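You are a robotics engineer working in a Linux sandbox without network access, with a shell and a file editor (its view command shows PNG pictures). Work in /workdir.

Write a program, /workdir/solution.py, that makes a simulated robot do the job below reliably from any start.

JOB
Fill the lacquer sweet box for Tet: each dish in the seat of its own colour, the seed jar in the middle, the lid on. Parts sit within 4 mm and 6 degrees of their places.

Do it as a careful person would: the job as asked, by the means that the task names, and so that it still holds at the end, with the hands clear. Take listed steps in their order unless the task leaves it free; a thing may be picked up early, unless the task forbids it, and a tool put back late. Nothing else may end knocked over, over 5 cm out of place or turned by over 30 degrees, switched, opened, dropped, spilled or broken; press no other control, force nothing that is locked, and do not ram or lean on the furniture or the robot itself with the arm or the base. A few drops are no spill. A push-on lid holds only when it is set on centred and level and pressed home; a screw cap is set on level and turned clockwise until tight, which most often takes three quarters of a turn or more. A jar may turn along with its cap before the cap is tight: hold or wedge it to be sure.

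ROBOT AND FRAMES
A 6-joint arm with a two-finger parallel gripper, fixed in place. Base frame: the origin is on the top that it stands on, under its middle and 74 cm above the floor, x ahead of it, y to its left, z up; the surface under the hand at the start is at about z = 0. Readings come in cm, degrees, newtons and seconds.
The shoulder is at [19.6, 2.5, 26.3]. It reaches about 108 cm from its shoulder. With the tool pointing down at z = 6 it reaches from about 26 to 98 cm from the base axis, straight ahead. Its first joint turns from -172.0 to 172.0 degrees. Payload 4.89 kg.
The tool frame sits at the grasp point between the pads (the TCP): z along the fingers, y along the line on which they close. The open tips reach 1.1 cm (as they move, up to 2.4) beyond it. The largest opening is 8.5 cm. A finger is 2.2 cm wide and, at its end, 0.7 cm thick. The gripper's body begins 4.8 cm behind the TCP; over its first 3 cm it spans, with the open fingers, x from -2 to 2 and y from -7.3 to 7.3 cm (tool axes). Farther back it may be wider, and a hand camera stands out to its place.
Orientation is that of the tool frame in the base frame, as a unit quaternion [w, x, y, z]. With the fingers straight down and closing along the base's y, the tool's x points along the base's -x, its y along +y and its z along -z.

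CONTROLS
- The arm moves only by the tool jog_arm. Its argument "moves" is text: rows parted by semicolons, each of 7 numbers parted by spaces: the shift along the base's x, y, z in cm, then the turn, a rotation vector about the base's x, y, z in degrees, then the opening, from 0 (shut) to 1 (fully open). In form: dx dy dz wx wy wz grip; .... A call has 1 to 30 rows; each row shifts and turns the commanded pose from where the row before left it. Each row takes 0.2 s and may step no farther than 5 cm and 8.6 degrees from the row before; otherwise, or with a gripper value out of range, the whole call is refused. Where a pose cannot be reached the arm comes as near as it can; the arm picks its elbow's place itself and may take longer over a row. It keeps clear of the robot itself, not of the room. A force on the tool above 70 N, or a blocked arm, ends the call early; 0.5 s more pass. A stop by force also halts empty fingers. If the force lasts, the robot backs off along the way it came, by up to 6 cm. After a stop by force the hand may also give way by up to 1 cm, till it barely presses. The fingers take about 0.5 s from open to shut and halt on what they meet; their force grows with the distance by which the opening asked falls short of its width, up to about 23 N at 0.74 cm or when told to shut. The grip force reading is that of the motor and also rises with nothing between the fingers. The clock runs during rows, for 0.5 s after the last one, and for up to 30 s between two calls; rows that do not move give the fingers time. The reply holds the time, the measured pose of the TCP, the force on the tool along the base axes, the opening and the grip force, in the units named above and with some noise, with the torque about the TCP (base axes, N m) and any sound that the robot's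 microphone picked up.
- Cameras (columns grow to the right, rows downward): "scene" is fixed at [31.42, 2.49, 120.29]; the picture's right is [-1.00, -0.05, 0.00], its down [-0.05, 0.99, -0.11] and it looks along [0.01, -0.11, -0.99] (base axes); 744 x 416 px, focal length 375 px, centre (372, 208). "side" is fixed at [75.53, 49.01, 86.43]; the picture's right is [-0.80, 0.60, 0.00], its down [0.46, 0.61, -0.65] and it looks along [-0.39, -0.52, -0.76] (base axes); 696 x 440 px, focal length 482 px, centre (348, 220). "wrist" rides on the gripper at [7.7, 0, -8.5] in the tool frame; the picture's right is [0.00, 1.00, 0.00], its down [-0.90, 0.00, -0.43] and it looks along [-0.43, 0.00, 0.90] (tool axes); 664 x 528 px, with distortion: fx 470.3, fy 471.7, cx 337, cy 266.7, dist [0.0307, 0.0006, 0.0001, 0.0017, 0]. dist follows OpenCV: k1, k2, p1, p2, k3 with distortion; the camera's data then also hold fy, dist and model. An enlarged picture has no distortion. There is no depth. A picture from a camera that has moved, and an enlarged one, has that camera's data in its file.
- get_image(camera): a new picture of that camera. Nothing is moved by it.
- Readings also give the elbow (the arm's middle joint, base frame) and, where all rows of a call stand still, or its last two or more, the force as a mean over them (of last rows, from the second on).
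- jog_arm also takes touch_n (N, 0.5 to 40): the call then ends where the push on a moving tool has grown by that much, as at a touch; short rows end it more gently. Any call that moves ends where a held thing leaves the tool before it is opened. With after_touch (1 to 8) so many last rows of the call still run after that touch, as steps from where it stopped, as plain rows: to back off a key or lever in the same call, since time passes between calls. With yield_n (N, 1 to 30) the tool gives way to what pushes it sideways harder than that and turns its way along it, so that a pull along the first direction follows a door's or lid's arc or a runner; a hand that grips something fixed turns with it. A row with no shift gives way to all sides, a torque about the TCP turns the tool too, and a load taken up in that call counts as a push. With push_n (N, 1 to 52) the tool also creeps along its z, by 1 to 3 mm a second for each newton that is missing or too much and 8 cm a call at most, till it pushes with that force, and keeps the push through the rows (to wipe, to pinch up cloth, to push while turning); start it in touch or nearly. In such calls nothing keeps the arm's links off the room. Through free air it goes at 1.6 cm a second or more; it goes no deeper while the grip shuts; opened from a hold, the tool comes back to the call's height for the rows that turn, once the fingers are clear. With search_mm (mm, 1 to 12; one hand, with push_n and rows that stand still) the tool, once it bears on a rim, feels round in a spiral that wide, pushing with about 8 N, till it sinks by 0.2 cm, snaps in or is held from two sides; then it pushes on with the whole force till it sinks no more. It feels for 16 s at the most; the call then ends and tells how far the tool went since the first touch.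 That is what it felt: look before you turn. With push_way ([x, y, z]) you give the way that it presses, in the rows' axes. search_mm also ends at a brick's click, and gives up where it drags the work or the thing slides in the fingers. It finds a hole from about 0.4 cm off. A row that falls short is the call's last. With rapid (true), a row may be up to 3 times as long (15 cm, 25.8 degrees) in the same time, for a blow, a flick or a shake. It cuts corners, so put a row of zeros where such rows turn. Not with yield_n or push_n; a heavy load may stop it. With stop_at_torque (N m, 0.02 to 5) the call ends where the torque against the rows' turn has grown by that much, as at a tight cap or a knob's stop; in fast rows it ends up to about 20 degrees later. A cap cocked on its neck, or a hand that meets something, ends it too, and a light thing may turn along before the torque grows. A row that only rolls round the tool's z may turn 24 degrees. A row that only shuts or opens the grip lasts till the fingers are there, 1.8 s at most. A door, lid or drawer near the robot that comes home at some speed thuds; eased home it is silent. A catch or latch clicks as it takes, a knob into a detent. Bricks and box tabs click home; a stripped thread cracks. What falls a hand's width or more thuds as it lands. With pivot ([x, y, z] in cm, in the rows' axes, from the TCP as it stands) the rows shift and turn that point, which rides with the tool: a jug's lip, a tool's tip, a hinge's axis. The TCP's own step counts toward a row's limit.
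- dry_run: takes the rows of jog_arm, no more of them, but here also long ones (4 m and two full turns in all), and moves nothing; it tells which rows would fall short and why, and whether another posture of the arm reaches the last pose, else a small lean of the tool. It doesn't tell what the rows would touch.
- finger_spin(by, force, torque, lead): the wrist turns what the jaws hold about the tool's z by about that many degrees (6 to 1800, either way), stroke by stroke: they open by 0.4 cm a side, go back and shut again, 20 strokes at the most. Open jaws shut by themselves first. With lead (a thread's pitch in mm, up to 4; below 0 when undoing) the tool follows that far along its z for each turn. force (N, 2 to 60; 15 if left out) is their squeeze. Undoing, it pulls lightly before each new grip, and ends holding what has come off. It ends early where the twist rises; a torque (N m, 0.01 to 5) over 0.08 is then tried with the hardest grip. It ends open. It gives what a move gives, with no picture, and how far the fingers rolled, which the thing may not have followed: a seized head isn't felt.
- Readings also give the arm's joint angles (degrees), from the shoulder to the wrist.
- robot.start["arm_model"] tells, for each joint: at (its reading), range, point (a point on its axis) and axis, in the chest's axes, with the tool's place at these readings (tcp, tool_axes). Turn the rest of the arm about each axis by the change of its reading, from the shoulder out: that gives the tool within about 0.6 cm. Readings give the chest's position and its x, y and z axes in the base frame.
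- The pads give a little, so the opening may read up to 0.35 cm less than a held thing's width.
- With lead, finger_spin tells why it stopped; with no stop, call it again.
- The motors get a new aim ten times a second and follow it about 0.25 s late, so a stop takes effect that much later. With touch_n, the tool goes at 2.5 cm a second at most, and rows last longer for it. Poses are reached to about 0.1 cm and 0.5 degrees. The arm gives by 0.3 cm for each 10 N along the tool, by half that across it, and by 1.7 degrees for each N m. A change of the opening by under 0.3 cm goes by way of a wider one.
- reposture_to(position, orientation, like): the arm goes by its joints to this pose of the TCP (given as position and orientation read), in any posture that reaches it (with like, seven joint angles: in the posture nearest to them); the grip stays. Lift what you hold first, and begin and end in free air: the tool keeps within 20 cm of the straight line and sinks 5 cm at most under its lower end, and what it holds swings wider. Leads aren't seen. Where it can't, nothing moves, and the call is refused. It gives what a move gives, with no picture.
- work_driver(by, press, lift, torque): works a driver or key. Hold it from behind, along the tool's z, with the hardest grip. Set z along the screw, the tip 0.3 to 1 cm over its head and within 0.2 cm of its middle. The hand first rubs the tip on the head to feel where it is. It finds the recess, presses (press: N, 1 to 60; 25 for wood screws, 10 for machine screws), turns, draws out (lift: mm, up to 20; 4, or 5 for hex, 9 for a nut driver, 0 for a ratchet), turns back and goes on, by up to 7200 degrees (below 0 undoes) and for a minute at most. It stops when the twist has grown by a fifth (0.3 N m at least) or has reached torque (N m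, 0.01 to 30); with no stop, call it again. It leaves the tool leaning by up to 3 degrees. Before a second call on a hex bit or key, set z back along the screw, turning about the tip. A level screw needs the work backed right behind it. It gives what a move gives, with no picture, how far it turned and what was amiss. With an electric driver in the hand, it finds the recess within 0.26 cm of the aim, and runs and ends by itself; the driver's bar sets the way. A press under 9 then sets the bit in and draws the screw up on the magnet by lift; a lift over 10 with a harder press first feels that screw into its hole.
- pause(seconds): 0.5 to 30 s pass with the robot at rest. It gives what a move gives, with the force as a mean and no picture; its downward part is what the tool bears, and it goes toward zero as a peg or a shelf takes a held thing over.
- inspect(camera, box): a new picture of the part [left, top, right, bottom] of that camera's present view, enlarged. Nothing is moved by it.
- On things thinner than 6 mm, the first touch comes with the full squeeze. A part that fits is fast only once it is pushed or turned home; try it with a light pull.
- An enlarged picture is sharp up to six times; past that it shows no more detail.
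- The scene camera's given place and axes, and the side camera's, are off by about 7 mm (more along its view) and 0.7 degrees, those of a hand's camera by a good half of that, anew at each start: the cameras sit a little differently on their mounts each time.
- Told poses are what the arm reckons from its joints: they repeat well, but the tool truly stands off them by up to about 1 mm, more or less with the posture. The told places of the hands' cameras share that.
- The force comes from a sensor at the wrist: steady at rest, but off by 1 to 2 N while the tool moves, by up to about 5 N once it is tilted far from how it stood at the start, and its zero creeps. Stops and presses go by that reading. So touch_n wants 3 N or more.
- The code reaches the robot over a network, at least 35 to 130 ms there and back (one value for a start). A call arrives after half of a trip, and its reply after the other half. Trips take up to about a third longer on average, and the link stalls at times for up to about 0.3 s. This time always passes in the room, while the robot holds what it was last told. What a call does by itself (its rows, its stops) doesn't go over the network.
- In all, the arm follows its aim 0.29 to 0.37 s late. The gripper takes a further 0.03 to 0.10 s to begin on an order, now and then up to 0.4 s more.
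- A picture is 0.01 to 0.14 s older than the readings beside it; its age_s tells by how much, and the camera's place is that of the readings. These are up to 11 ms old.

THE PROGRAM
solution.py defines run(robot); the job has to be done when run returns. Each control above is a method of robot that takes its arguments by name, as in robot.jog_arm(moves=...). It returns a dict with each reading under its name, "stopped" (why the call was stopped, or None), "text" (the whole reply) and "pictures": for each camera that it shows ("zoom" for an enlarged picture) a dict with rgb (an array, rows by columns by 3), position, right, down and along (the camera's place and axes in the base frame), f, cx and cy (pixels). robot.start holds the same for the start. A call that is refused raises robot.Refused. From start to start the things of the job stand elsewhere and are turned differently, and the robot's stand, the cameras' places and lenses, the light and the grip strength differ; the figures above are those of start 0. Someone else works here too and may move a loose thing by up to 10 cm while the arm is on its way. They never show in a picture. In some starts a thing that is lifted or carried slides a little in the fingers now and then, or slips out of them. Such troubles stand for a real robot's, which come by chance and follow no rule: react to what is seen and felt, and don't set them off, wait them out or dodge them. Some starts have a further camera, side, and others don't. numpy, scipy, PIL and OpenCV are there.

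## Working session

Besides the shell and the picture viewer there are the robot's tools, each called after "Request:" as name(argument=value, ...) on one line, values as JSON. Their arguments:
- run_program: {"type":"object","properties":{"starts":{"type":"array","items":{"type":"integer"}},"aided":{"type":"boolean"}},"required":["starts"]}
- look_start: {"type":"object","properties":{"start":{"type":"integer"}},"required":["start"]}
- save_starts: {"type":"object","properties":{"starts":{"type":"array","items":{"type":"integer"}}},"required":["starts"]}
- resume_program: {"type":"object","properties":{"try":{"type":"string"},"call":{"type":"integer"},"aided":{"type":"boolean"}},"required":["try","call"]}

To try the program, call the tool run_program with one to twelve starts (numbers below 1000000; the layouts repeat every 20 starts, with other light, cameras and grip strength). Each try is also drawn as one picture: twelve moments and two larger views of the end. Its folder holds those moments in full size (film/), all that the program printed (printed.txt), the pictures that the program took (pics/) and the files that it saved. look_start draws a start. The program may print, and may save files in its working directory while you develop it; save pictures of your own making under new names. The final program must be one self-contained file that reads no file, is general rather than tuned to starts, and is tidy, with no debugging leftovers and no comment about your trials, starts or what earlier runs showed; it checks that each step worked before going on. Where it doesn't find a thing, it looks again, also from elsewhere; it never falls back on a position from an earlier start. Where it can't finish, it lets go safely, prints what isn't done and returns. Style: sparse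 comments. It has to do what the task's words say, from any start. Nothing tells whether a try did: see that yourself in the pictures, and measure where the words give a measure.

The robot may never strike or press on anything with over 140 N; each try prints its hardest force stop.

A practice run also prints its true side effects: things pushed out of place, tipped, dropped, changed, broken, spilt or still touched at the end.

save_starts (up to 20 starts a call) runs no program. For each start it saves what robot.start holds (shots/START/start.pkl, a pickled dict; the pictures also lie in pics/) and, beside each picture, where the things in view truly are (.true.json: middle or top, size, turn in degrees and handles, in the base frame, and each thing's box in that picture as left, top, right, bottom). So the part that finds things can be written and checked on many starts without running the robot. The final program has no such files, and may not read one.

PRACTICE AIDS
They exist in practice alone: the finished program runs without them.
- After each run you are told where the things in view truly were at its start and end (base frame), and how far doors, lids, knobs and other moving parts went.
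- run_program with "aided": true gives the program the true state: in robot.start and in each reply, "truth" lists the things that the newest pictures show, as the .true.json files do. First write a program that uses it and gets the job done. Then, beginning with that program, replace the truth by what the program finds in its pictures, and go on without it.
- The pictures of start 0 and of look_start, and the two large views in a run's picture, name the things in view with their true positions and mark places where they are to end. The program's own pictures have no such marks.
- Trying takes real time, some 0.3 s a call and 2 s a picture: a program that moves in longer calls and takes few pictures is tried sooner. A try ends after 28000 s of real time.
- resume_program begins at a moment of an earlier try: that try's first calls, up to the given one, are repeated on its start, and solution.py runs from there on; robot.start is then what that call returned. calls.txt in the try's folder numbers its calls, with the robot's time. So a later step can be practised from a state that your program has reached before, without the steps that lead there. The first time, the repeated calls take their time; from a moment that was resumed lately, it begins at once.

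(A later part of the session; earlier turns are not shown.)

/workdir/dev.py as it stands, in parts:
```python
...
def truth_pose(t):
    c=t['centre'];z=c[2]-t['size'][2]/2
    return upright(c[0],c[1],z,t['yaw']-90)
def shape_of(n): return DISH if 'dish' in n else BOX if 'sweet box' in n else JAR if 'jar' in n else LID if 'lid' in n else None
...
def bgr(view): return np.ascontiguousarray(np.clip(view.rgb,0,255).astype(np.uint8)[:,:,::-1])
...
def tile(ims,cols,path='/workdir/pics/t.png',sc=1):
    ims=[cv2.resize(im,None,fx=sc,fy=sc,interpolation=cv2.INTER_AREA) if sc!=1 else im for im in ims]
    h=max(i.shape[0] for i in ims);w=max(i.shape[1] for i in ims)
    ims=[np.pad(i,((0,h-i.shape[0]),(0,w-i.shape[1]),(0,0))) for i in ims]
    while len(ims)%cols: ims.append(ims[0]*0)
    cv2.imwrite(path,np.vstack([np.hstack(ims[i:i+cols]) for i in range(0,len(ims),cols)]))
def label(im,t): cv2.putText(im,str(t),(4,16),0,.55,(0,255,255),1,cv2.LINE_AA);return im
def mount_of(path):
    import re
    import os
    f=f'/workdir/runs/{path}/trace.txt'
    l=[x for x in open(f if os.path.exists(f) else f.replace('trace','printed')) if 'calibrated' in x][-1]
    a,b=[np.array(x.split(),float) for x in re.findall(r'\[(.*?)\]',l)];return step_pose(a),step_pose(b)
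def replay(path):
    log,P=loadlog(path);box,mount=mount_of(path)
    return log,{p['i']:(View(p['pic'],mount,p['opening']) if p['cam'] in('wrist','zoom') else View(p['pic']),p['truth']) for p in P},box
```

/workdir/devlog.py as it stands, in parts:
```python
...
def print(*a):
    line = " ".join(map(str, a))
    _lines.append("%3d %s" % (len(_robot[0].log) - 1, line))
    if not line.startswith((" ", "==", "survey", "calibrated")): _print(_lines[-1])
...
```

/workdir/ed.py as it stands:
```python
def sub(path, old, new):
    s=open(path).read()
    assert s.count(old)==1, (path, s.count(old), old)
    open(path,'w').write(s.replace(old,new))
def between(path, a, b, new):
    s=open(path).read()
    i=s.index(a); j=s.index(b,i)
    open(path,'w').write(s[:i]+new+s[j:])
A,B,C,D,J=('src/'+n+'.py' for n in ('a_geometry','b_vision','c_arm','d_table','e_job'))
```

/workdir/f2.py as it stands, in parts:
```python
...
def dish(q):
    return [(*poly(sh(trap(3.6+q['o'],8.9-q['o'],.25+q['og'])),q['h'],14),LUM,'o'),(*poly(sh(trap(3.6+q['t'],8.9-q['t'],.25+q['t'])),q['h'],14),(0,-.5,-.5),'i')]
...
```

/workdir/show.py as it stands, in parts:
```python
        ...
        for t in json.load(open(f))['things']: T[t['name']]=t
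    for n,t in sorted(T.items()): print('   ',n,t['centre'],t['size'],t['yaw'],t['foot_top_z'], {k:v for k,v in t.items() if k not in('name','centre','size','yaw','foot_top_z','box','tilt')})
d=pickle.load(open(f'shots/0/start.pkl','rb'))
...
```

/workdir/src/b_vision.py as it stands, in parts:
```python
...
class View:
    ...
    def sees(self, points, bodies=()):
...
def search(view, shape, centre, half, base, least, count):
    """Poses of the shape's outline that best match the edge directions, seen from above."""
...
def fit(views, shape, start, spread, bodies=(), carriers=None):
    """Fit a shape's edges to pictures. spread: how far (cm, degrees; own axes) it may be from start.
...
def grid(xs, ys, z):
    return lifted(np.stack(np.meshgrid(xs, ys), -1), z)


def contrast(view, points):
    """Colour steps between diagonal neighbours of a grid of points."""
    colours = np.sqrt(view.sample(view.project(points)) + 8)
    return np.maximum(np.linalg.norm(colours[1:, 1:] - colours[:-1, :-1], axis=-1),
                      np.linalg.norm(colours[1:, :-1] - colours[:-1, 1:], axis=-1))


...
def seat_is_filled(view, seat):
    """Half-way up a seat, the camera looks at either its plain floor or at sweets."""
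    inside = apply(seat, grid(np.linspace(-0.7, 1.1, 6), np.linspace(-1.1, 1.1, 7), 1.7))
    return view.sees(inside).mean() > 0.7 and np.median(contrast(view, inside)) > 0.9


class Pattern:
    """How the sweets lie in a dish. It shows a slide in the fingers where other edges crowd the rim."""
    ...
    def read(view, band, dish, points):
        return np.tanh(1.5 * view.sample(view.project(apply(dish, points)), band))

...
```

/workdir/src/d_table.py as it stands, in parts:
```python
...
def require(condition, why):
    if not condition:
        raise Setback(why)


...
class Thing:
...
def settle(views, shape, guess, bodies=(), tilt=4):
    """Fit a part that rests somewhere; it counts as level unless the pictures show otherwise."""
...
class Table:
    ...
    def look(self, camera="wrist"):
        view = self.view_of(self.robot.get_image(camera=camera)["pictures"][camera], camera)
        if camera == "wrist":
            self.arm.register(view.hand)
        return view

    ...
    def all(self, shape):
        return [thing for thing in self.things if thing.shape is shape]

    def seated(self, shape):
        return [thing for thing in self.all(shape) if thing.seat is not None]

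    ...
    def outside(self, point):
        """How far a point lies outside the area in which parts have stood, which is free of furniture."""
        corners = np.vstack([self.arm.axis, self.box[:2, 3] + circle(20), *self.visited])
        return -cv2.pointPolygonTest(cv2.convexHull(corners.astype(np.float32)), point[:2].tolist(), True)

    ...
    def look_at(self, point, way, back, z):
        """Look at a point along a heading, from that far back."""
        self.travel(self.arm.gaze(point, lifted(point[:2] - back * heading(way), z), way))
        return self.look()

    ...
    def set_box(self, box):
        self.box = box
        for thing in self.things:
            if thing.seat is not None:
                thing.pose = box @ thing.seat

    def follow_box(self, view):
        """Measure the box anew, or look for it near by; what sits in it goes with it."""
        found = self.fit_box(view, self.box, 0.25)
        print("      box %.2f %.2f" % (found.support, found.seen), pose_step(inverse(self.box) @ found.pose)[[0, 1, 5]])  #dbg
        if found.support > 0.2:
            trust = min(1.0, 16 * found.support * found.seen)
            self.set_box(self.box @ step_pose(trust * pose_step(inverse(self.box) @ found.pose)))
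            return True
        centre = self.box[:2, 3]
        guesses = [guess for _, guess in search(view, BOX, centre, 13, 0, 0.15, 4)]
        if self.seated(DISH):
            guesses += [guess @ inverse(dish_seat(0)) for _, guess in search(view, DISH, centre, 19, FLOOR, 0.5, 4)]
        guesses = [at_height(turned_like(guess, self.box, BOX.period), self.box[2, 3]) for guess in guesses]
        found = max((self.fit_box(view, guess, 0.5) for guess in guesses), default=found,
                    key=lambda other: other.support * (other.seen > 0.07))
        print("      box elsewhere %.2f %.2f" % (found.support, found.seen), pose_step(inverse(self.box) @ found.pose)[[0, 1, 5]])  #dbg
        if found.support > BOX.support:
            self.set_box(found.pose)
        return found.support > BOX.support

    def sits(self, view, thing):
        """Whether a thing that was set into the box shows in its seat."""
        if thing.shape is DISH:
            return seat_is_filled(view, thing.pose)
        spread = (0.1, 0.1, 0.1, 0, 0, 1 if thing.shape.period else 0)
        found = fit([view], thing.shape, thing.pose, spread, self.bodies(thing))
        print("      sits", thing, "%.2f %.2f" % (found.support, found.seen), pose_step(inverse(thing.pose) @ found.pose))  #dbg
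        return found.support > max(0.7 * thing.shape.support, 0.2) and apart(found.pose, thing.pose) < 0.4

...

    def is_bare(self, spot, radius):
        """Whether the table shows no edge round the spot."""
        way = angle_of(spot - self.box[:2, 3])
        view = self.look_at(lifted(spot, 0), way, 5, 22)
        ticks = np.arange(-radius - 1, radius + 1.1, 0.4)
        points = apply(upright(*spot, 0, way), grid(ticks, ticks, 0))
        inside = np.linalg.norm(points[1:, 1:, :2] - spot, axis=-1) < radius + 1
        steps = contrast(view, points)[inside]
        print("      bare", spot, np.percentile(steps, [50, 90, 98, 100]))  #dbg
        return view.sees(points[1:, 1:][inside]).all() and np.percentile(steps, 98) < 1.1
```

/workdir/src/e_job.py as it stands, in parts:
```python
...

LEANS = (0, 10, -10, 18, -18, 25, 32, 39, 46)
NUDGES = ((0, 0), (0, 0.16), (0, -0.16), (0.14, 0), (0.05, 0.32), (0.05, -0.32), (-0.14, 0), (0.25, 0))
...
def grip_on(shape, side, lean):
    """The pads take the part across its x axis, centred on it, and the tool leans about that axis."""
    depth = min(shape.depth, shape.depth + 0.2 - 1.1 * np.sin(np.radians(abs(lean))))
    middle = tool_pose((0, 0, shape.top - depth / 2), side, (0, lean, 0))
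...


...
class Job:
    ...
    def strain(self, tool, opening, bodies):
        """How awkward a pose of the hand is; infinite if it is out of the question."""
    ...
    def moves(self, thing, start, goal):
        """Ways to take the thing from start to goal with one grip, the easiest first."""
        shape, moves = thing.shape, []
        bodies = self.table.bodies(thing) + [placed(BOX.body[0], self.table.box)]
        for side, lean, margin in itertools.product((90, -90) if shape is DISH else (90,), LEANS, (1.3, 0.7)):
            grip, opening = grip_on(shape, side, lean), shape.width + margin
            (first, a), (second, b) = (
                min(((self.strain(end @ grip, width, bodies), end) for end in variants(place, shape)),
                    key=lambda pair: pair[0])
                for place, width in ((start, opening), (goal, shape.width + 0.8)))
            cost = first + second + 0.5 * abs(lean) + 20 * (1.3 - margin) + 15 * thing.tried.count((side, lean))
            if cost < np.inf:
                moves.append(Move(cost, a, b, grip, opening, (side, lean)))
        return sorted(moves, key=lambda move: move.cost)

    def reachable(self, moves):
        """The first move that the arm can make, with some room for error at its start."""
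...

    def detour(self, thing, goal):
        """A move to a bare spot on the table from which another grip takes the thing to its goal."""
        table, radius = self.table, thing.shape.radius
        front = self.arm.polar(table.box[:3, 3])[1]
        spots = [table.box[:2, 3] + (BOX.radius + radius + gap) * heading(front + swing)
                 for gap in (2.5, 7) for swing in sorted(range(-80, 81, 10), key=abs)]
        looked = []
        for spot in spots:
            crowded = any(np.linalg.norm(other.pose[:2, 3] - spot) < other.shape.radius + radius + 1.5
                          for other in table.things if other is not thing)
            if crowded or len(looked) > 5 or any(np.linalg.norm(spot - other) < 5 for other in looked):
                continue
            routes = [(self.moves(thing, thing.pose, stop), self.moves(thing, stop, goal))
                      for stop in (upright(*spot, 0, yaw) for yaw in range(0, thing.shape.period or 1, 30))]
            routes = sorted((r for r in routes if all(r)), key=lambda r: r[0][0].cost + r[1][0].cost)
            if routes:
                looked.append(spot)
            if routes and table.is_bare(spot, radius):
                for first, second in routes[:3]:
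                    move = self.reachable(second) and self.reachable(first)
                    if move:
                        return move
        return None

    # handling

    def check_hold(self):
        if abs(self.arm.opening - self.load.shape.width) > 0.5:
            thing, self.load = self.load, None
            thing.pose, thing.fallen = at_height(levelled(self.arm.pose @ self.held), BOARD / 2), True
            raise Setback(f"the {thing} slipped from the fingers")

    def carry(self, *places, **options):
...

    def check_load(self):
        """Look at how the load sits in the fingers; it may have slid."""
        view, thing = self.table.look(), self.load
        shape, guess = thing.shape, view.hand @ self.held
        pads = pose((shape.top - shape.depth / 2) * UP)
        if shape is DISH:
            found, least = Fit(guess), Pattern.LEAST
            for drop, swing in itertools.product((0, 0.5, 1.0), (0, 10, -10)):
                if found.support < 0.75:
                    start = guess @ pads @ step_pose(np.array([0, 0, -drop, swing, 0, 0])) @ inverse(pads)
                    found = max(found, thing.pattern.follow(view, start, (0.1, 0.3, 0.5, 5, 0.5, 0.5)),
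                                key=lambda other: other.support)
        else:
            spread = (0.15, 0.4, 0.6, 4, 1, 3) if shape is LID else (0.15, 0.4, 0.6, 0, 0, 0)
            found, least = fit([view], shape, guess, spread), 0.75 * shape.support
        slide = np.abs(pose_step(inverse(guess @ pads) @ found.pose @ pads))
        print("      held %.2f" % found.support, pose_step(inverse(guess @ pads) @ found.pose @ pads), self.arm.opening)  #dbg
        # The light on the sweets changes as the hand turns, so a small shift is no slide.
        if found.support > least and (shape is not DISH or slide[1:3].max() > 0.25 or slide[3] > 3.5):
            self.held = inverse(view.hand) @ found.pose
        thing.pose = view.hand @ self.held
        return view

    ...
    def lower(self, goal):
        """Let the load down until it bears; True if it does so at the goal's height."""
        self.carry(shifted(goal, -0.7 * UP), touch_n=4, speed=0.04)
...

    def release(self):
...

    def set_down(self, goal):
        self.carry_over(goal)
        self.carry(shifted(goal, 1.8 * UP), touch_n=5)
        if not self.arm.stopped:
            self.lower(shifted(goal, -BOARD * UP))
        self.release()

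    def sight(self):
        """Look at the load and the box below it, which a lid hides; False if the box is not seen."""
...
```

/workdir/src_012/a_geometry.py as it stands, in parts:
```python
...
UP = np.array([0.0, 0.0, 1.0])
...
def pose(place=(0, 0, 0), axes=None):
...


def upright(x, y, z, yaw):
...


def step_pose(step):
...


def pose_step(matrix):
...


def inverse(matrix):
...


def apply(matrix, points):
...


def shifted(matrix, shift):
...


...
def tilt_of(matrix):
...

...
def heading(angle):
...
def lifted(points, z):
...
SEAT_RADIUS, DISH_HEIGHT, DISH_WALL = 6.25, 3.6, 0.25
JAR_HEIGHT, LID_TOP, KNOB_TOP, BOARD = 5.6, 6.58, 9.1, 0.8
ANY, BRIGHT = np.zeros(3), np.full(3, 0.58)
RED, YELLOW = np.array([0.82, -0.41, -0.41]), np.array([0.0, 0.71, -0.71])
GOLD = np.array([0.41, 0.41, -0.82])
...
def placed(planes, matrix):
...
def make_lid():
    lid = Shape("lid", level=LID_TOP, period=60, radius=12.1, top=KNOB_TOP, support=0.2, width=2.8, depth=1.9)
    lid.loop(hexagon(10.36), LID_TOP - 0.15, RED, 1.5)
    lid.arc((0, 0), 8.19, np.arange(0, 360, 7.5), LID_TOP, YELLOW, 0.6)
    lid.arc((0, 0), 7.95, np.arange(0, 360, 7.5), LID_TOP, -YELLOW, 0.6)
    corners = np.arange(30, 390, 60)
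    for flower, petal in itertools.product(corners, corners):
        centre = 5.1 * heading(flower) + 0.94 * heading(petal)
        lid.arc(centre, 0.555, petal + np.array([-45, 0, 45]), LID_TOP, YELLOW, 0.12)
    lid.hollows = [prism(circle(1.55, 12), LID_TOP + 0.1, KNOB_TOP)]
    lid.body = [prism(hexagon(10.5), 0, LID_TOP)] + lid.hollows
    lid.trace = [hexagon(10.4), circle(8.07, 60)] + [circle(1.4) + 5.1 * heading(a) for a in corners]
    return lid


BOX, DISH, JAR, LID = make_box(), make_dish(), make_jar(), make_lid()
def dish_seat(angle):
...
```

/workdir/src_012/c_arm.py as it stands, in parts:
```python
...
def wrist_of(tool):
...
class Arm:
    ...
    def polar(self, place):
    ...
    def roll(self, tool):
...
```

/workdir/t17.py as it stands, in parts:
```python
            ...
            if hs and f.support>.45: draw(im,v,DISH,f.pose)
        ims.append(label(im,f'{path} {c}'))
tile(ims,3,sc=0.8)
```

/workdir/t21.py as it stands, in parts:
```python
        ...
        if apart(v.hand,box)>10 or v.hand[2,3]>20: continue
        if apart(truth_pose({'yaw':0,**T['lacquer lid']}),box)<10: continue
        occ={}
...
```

```bash
cd /workdir && f() { awk -v a=$2 -v b=$3 '$1>=a && $1<=b' runs/013_start$1/trace.txt | sed 's/  */ /g' | cut -c1-130; echo; }; f 14 43 72; f 5 184 243; f 4 48 62; f 4 94 112; cat > t16.py <<'E'
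from dev import *
ims=[]
for path,calls in (('013_start9',(254,263,273,276)),('013_start5',(194,197,221,239))):
    log,V,box=replay(path)
    for c in calls:
        v,T=V[c];im=bgr(v)
        ims.append(label(im,f'{path} {c}'))
tile(ims,4,sc=0.72)
E
python3 t16.py
```

```text
 43 == green dish [-10.8 -12.2 0. -10.5 -12.1 -10.3] ('gree', array([-0.05, -0.46, -0.21, -0.73]))
 44 move True (90, -18) cost 21 6.6
 47 measure green dish 0.87 1.00 [ 0.02 -0.59 0.25 -0. 0. 0.28]
 47 levels [-0.89 -0.09] ['0.76']
 47 near ('gree', array([-0.06, 0.04, -0.05, -0.39]))
 49 still 0.82 1.00
 52 closed 0.78 [-0.05 0.02 0. 0. -0. -0.2 ] -0.024943779221605032
 55 held 0.79 [ 0.01 -0.29 -1.03 1.92 -1.03 -0.87] 5.28
 55 box 0.60 0.35 [-0.06 -0.08 -0.1 ]
 58 held 0.79 [ 0.01 -0.09 0.07 -0.7 -0.6 -0.47] 5.28
 58 box 0.46 0.28 [-0. 0. 0.01]
 60 down [ 0.02 -0.09 0.57 0.19 0.12 -0.02] [ 0.4 0.6 -0.6]
 62 held 0.79 [ 0. -0.08 0.07 -0.7 -0.47 -0.51] 5.28
 62 box 0.49 0.29 [-0. -0. -0.01]
 64 down [-0.03 -0.05 0.87 -0.19 -0.02 -0.02] [0.6 0.2 0.2]
 66 held 0.78 [ 0.01 -0.1 0.08 -0.67 -0.65 -0.48] 5.28
 66 box 0.46 0.27 [0. 0.02 0.02]
 68 down [ 0.03 -0.04 0.36 0.33 -0.28 0.03] [ 0.6 0.4 -1.4]
 71 box 0.55 0.46 [-0.01 -0.05 0.01]

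186 measure jar 0.69 1.00 [-0.16 0.09 -0.19 0. 0. -0. ]
186 levels [0.07 0.87] ['0.54']
186 near ('seed', array([-0.15, -0.06, 0. , 0. ]))
188 still 0.60 1.00
194 held 0.55 [-0.05 -0.23 0.12 0. -0. -0. ] 5.45
194 box 0.40 0.07 [ 0.05 -0.02 -0.01]
197 held 0.51 [-0. -0. 0.01 0. -0. -0. ] 5.45
197 box 0.00 0.01 [ 0. 0. -0.]
197 box elsewhere 0.07 0.12 [-7.06 0.99 27.45]
199 down [ 0.04 -0.07 0.56 0.07 -0.14 0.42] [-0.2 -0.1 -1.5]
201 held 0.55 [ 0. 0. -0. 0. -0. 0.] 5.45
201 box 0.05 0.04 [ 0.09 0.08 -0. ]
201 box elsewhere 0.05 0.11 [-7.07 0.15 27.61]
203 down [ 0.04 -0.04 0.86 -0.04 -0.11 -0.16] [-0.6 0.1 -1.3]
205 held 0.51 [-0. 0. -0. 0. -0. -0.] 5.45
205 box 0.06 0.04 [ 0.08 0.07 -0. ]
205 box elsewhere 0.05 0.11 [-7.1 0.17 27.61]
207 down [-0.05 -0.04 0.15 -0.22 0.32 0. ] [-0.2 0. -1.2]
210 box 0.39 0.06 [ 0.01 -0.02 0.02]
210 sits jar 0.43 1.00 [-0.05 -0.03 0.02 0. -0. 0. ]
213 == lid [0. 0. 0. 0. 0. 0.] ('lacq', array([ 0.02, -0.13, -0.14, 0.05]))
214 move True (90, -18) cost 11 4.1
216 box 0.21 0.04 [-0. -0. -0.02]
216 sits jar 0.42 1.00 [-0.06 -0.01 0.06 0. -0. -0. ]
218 box 0.42 0.13 [ 0.12 0.02 -0.07]
221 measure lid 0.29 0.77 [-0.09 -0.04 0. 0. -0. -0.08]
221 levels [-0.71 0.09] ['0.21']
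221 near ('lacq', array([-0.07, -0.19, -0.05, -0.4 ]))
223 still 0.27 0.68
229 held 0.38 [-0.07 -0.01 -0.1 0.01 -0.15 0.57] 2.75
232 held 0.38 [-0. -0. 0. 0.04 -0.03 -0. ] 2.75
234 down [ 0.02 0.04 -0.07 -0.03 0.11 0.08] [-0.8 0.1 -2. ]
235 press [-0.04 0. -0.07 -0.03 0.11 0.08] [-0.8 0. -2. ]
239 sits lid 0.16 0.79 [ 0.04 0.06 -0.07 -0. 0. 0.26]
241 sits lid 0.22 0.96 [ 0.02 0.06 -0.1 0. 0. 0.03]
242 The box is filled and closed.

 49 move False (90, -10) cost 40 6.6
 52 measure blue dish 0.82 1.00 [-0.07 0.03 -0.12 0. -0. -0.24]
 52 levels [0.03 0.83] ['0.63']
 52 near ('blue', array([ 0.27, 0. , -0.03, 0.44]))
 54 still 0.79 1.00
 57 closed 0.90 [-0. -0.03 -0. -0. -0. -0.03] -0.050875806851267046
 61 down [-0.06 0.04 1.42 -0.1 0.02 -0.38] [ 0.6 -1. 0.7]

 96 measure green dish 0.72 1.00 [ 0.46 0.16 0.05 -0. -0. 0.51]
 96 levels [-0.34 0.46] ['0.48', '0.64']
 96 near ('gree', array([ 0.29, -0.06, -0.03, 0.31]))
 98 still 0.60 1.00
101 closed 0.59 [ 0.04 0.02 -0. 0. 0. 0.05] -0.010498974103841124
105 down [-0.08 -0.03 0.79 0.16 0.52 -0.03] [0.3 0.3 0.5]
110 == green dish [-12.6 -13.2 0. -13.1 -14.7 -11.2] ('gree', array([-0.01, 0.05, 0.23, -0.42]))
111 move True (90, -18) cost 18 6.6
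```

View /workdir/pics/t.png

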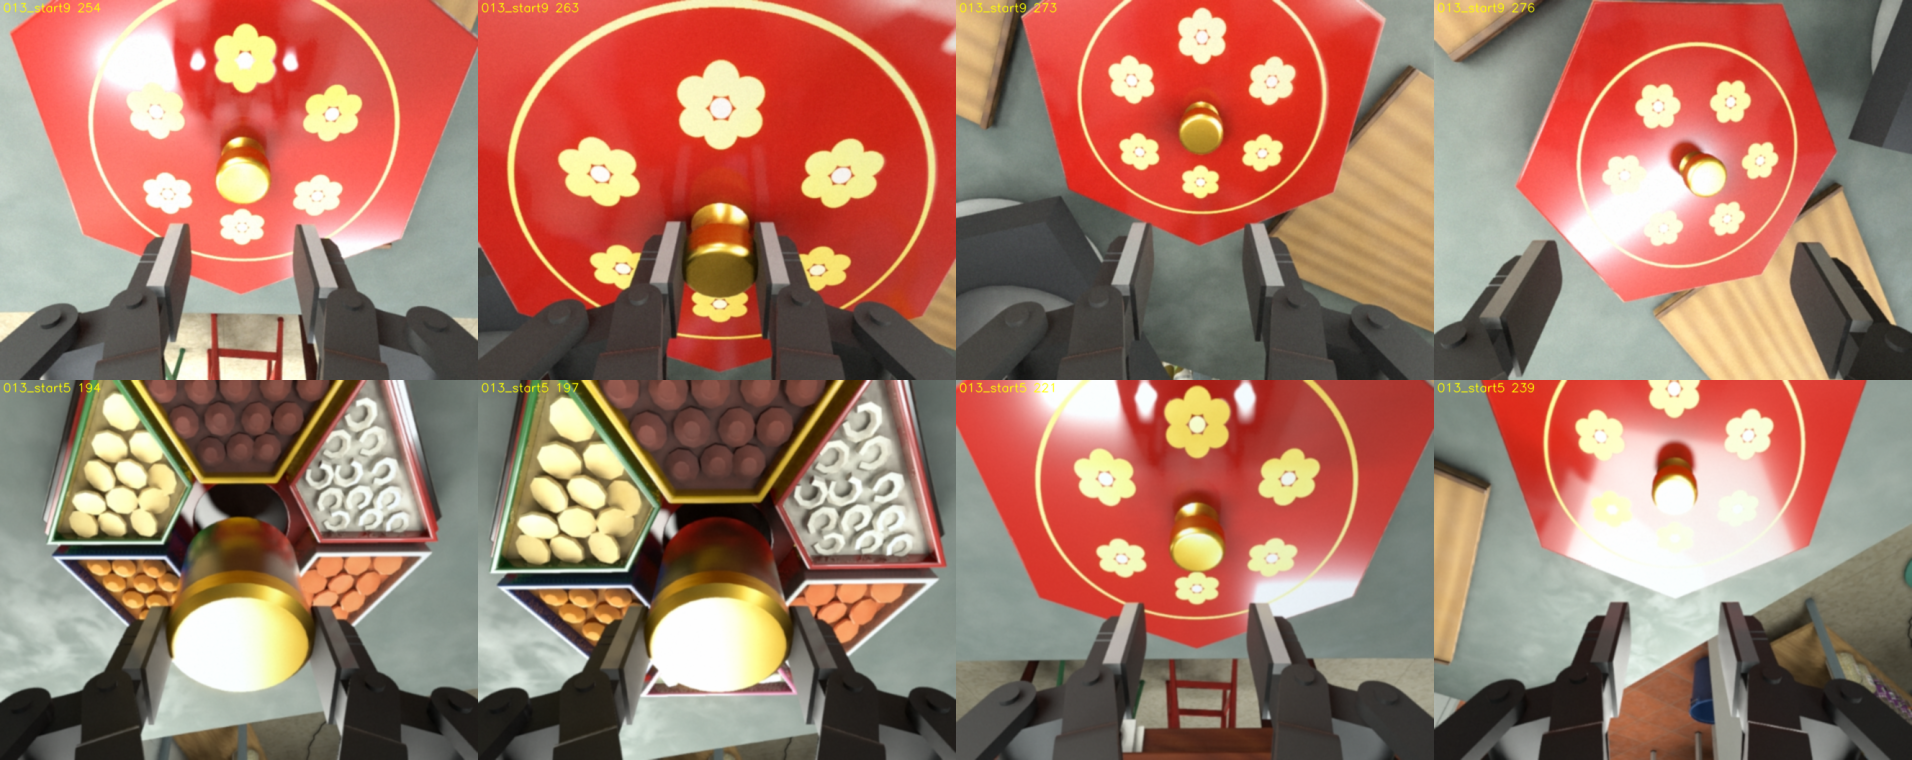

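```bash
cd /workdir && cat > t23.py <<'E'
from dev import *
import re,copy
rng=np.random.default_rng(0)
opts={'yellow':YELLOW,'mix':np.array([0,.9,-.4]),'mix2':np.array([-.1,.95,-.25]),'any':None}
R={k:[] for k in opts}
for path in sys.argv[1:]:
    log,V,box=replay(path)
    calls=sorted({int(l.split()[0]) for l in open(f'runs/{path}/trace.txt') if re.search(r'(measure|sits|==) lid',l)})
    if calls: calls+=[c for c in V if calls[1]+5<c<calls[-1] and log[c][0]=='get_image'][:2]
    for c in calls:
        v,T=V[c];t=T['lacquer lid'];p=upright(*t['centre'][:2],t['foot_top_z'][0],t['yaw']-90)
        for k,col in opts.items():
            L=copy.deepcopy(LID)
            for s in (1,-1):
                m=np.abs(LID.colour-s*YELLOW).sum(1)<1e-6
                L.colour[m]=0 if col is None else s*col
            f=settle([v],L,p@step_pose(np.r_[rng.normal(0,.15,3),0,0,1]))
            w=max(fit([v],L,shifted(p,lifted(rng.uniform(1,6)*heading(rng.uniform(0,360)),0)),(.1,.1,.1,0,0,1)).support for _ in range(2))
            R[k].append([f.support,w,*np.abs(pose_step(inverse(p)@f.pose)[[0,1,2,5]]),tilt_of(f.pose)])
for k,r in R.items():
    r=np.array(r);print(k,len(r),'sup',np.percentile(r[:,0],[0,10,50]),'wrong',r[:,1].max().round(2),'err',r[:,2:].mean(0),r[:,2:].max(0))
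E
OMP_NUM_THREADS=1 python3 t23.py 013_start{0,4,5,9,10} 012_start{2,3}
cat > t24.py <<'E'
from dev import *
exec(open('src/e_job.py').read())
log,V,box=replay('013_start14')
class Rb: start=log[0][2]
job=Job(Rb);tb=job.table;tb.box=tb.first_box=box
T=V[225][1]
for n,t in T.items():
    sh=shape_of(n)
    if sh in(DISH,JAR,LID):
        th=Thing(sh,truth_pose({'yaw':0,**t}));tb.things.append(th)
        if 'blue' in n: blue=th
for n,t in V[39][1].items() if 39 in V else V[max(c for c in V if c<40)][1].items():
    if shape_of(n): tb.visited.append(np.array(t['centre'][:2]))
blue.pose=shifted(blue.pose,(0.09,-.59,-.23))
goal=[box@dish_seat(a) for a in range(0,360,60)];goal=min(goal,key=lambda g:g[0,3])
bodies=tb.bodies(blue)+[placed(BOX.body[0],box)]
for side in(90,-90):
  for lean in LEANS:
    g=grip_on(DISH,side,lean);a,b=blue.pose@g,goal@g
    print(side,lean,'start %.0f r %.1f roll %.0f out %.1f'%(job.strain(a,6.6,bodies),job.arm.polar(wrist_of(a))[0],job.arm.roll(a),tb.outside(wrist_of(a))),'| goal %.0f r %.1f roll %.0f'%(job.strain(b,6.1,bodies),job.arm.polar(wrist_of(b))[0],job.arm.roll(b)))
E
python3 t24.py
```

```text
yellow 38 sup [0.   0.2  0.34] wrong 0.13 err [0.09 0.1  0.08 0.45 0.  ] [0.24 0.23 0.21 1.09 0.  ]
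mix 38 sup [0.   0.66 0.81] wrong 0.13 err [0.09 0.09 0.07 0.36 0.  ] [0.19 0.19 0.24 1.   0.  ]
mix2 38 sup [0.   0.66 0.83] wrong 0.14 err [0.09 0.09 0.07 0.36 0.  ] [0.19 0.19 0.24 1.   0.  ]
any 38 sup [0.   0.79 0.89] wrong 0.17 err [0.09 0.09 0.07 0.35 0.  ] [0.18 0.19 0.24 1.   0.  ]
90 0 start inf r 100.8 roll -176 out 0.6 | goal 0 r 51.1 roll -9
90 10 start inf r 96.4 roll -176 out -2.6 | goal 4 r 55.1 roll -8
90 -10 start inf r 105.2 roll -176 out 5.0 | goal 4 r 47.1 roll -10
90 18 start inf r 93.0 roll -176 out -4.9 | goal 5 r 58.4 roll -8
90 -18 start inf r 108.7 roll -176 out 8.5 | goal 5 r 44.0 roll -11
90 25 start inf r 90.0 roll -176 out -6.8 | goal 5 r 61.1 roll -7
90 32 start inf r 87.3 roll -176 out -8.6 | goal 5 r 63.7 roll -7
90 39 start inf r 84.8 roll -175 out -10.2 | goal 5 r 66.1 roll -7
90 46 start inf r 82.5 roll -175 out -11.8 | goal 6 r 68.3 roll -7
-90 0 start inf r 100.8 roll 4 out 0.6 | goal inf r 51.1 roll 171
-90 10 start inf r 105.2 roll 4 out 5.0 | goal inf r 47.1 roll 170
-90 -10 start inf r 96.4 roll 4 out -2.6 | goal inf r 55.1 roll 172
-90 18 start inf r 108.7 roll 4 out 8.5 | goal inf r 44.0 roll 169
-90 -18 start 16 r 93.0 roll 4 out -4.9 | goal inf r 58.4 roll 172
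-90 25 start inf r 111.6 roll 3 out 11.4 | goal inf r 41.5 roll 168
-90 32 start inf r 114.4 roll 3 out 14.2 | goal 17 r 39.1 roll 168
-90 39 start inf r 116.9 roll 3 out 16.7 | goal 17 r 37.0 roll 167
-90 46 start inf r 119.2 roll 3 out 19.0 | goal 17 r 35.1 roll 166
```

```bash
cd /workdir && python3 - <<'E'
from ed import *
sub(A,'np.array([0.0, 0.71, -0.71])','np.array([-0.1, 0.95, -0.3])')
sub(A,'top=KNOB_TOP, support=0.2,','top=KNOB_TOP, support=0.33,')
sub(D,'found.support > max(0.7 * thing.shape.support, 0.2) and','found.support > 0.7 * thing.shape.support and')
sub(D,'''        if found.support > 0.2:
            trust''','''        if found.seen < 0.09:
            tops = [(dish, apply(dish.pose, DISH_HEIGHT * UP)[None]) for dish in self.seated(DISH)]
            filled = [seat_is_filled(view, dish.pose) for dish, top in tops if view.sees(top, self.bodies(dish))[0]]
            print("      filled", filled)  #dbg
            if len(filled) > 2 and sum(filled) >= max(3, len(filled) - (found.support > 0.2)):
                return True
        elif found.support > 0.2:
            trust''')
sub(D,'other.support * (other.seen > 0.07))','other.support * (other.seen > 0.06))')
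sub(D,'''        if found.support > BOX.support:
            self.set_box(found.pose)
        return found.support > BOX.support
''','''        if found.support < BOX.support or found.seen < 0.06:
            return False
        self.set_box(found.pose)
        return True
''')
between(D,'    def is_bare','\0','') if False else None
s=open(D).read();i=s.index('    def is_bare')
open(D,'w').write(s[:i]+'''    def bare_spots(self, thing):
        """Places round the box, the nearest first, where the table shows no edge."""
        radius, views = thing.shape.radius + 0.8, []
        front = self.arm.polar(self.box[:3, 3])[1]
        ticks = np.arange(-radius, radius + 0.1, 0.4)
        disc = grid(ticks, ticks, 0)
        inside = np.linalg.norm(disc[1:, 1:], axis=-1) < radius
        places = itertools.product((2, 6, 10, 15), range(-120, 121, 8))
        for gap, swing in sorted(places, key=lambda place: 5 * place[0] + abs(place[1])):
            spot = self.box[:2, 3] + (BOX.radius + radius + gap) * heading(front + swing)
            if self.outside(spot) > 6 or self.arm.polar(spot)[0] < 28 or any(
                    np.linalg.norm(other.pose[:2, 3] - spot) < other.shape.radius + radius
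                    for other in self.things if other is not thing):
                continue
            points = disc + lifted(spot, 0)
            showing = [view for view in views if view.sees(points[1:, 1:][inside]).all()]
            if not showing and len(views) < 7:
                views.append(self.look_at(lifted(spot, 0), front + swing, 5, 26))
                showing = views[-1:]
            if any(np.percentile(contrast(view, points)[inside], 98.5) < 1.15 for view in showing):
                yield spot
''')
between(J,'    def detour','    # handling','''    def detour(self, thing, goal):
        """A move to a bare spot on the table from which another grip takes the thing to its goal."""
        for spot in itertools.islice(self.table.bare_spots(thing), 8):
            print("      spot", spot)  #dbg
            stops = [upright(*spot, 0, yaw) for yaw in range(0, thing.shape.period or 1, 30)]
            routes = [(self.moves(thing, thing.pose, stop), self.moves(thing, stop, goal)) for stop in stops]
            for first, second in sorted(filter(all, routes), key=lambda r: r[0][0].cost + r[1][0].cost)[:2]:
                move = self.reachable(second) and self.reachable(first)
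                if move:
                    return move
        return None

''')
sub(J,'LEANS = (0, 10, -10, 18, -18, 25, 32, 39, 46)','LEANS = (-32, -25, -18, -10, 0, 10, 18, 25, 32, 39, 46)')
sub(J,'''            cost = first + second + 0.5 * abs(lean) + 20 * (1.3 - margin) + 15 * thing.tried.count((side, lean))
''','''            cost = first + second + 0.5 * abs(lean) + 4 * max(-18 - lean, 0) + 20 * (1.3 - margin)
            cost += 15 * thing.tried.count((side, lean))
''')
sub(J,'''        if not self.arm.stopped:
            self.lower(shifted(goal, -BOARD * UP))
        self.release()
''','''        if not self.arm.stopped:
            self.lower(shifted(goal, -BOARD * UP))
        require(self.arm.stopped, f"nothing bears the {self.load} there")
        self.release()
''')
sub(J,'(0.1, 0.3, 0.5, 5, 0.5, 0.5)','(0.1, 0.07, 0.5, 4, 0.3, 0.3)')
sub(J,'''        # The light on the sweets changes as the hand turns, so a small shift is no slide.
        if found.support > least and (shape is not DISH or slide''','''        # The light on a small load changes as the hand turns, so a slight shift is no slide.
        if found.support > least and (shape is LID or slide''')
sub(J,'else (0.15, 0.4, 0.6, 0, 0, 0)','else (0.1, 0.1, 0.6, 0, 0, 0)')
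sub(J,'''        if shape is DISH:
            found = fit([view], DISH, thing.pose, (0.12, 0.12, 0, 0, 0, 0.5))
            print("      closed %.2f" % found.support, pose_step(inverse(thing.pose) @ found.pose), aside)  #dbg
            thing.pose = thing.pose @ step_pose(0.6 * pose_step(inverse(thing.pose) @ found.pose))
            thing.pattern = Pattern(view, thing.pose)
''','''        found = fit([view], shape, thing.pose, (0.12, 0.12, 0, 0, 0, 0.5 * bool(shape.period)))
        print("      closed %.2f" % found.support, pose_step(inverse(thing.pose) @ found.pose), aside)  #dbg
        thing.pose = thing.pose @ step_pose(0.6 * pose_step(inverse(thing.pose) @ found.pose))
        if shape is DISH:
            thing.pattern = Pattern(view, thing.pose)
''')
E
grep -n "follow" src/b_vision.py; python3 - <<'E'
s=open('/workdir/src/e_job.py').read()
i=s.index('    def check_load');print(s[i:i+1500])
E
```

```text
278:    def follow(self, view, start, spread):
    def check_load(self):
        """Look at how the load sits in the fingers; it may have slid."""
        view, thing = self.table.look(), self.load
        shape, guess = thing.shape, view.hand @ self.held
        pads = pose((shape.top - shape.depth / 2) * UP)
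        if shape is DISH:
            found, least = Fit(guess), Pattern.LEAST
            for drop, swing in itertools.product((0, 0.5, 1.0), (0, 10, -10)):
                if found.support < 0.75:
                    start = guess @ pads @ step_pose(np.array([0, 0, -drop, swing, 0, 0])) @ inverse(pads)
                    found = max(found, thing.pattern.follow(view, start, (0.1, 0.07, 0.5, 4, 0.3, 0.3)),
                                key=lambda other: other.support)
        else:
            spread = (0.15, 0.4, 0.6, 4, 1, 3) if shape is LID else (0.1, 0.1, 0.6, 0, 0, 0)
            found, least = fit([view], shape, guess, spread), 0.75 * shape.support
        slide = np.abs(pose_step(inverse(guess @ pads) @ found.pose @ pads))
        print("      held %.2f" % found.support, pose_step(inverse(guess @ pads) @ found.pose @ pads), self.arm.opening)  #dbg
        # The light on a small load changes as the hand turns, so a slight shift is no slide.
        if found.support > least and (shape is LID or slide[1:3].max() > 0.25 or slide[3] > 3.5):
            self.held = inverse(view.hand) @ found.pose
        thing.pose = view.hand @ self.held
        return view

    def approach(self, thing, move, views):
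        "
```

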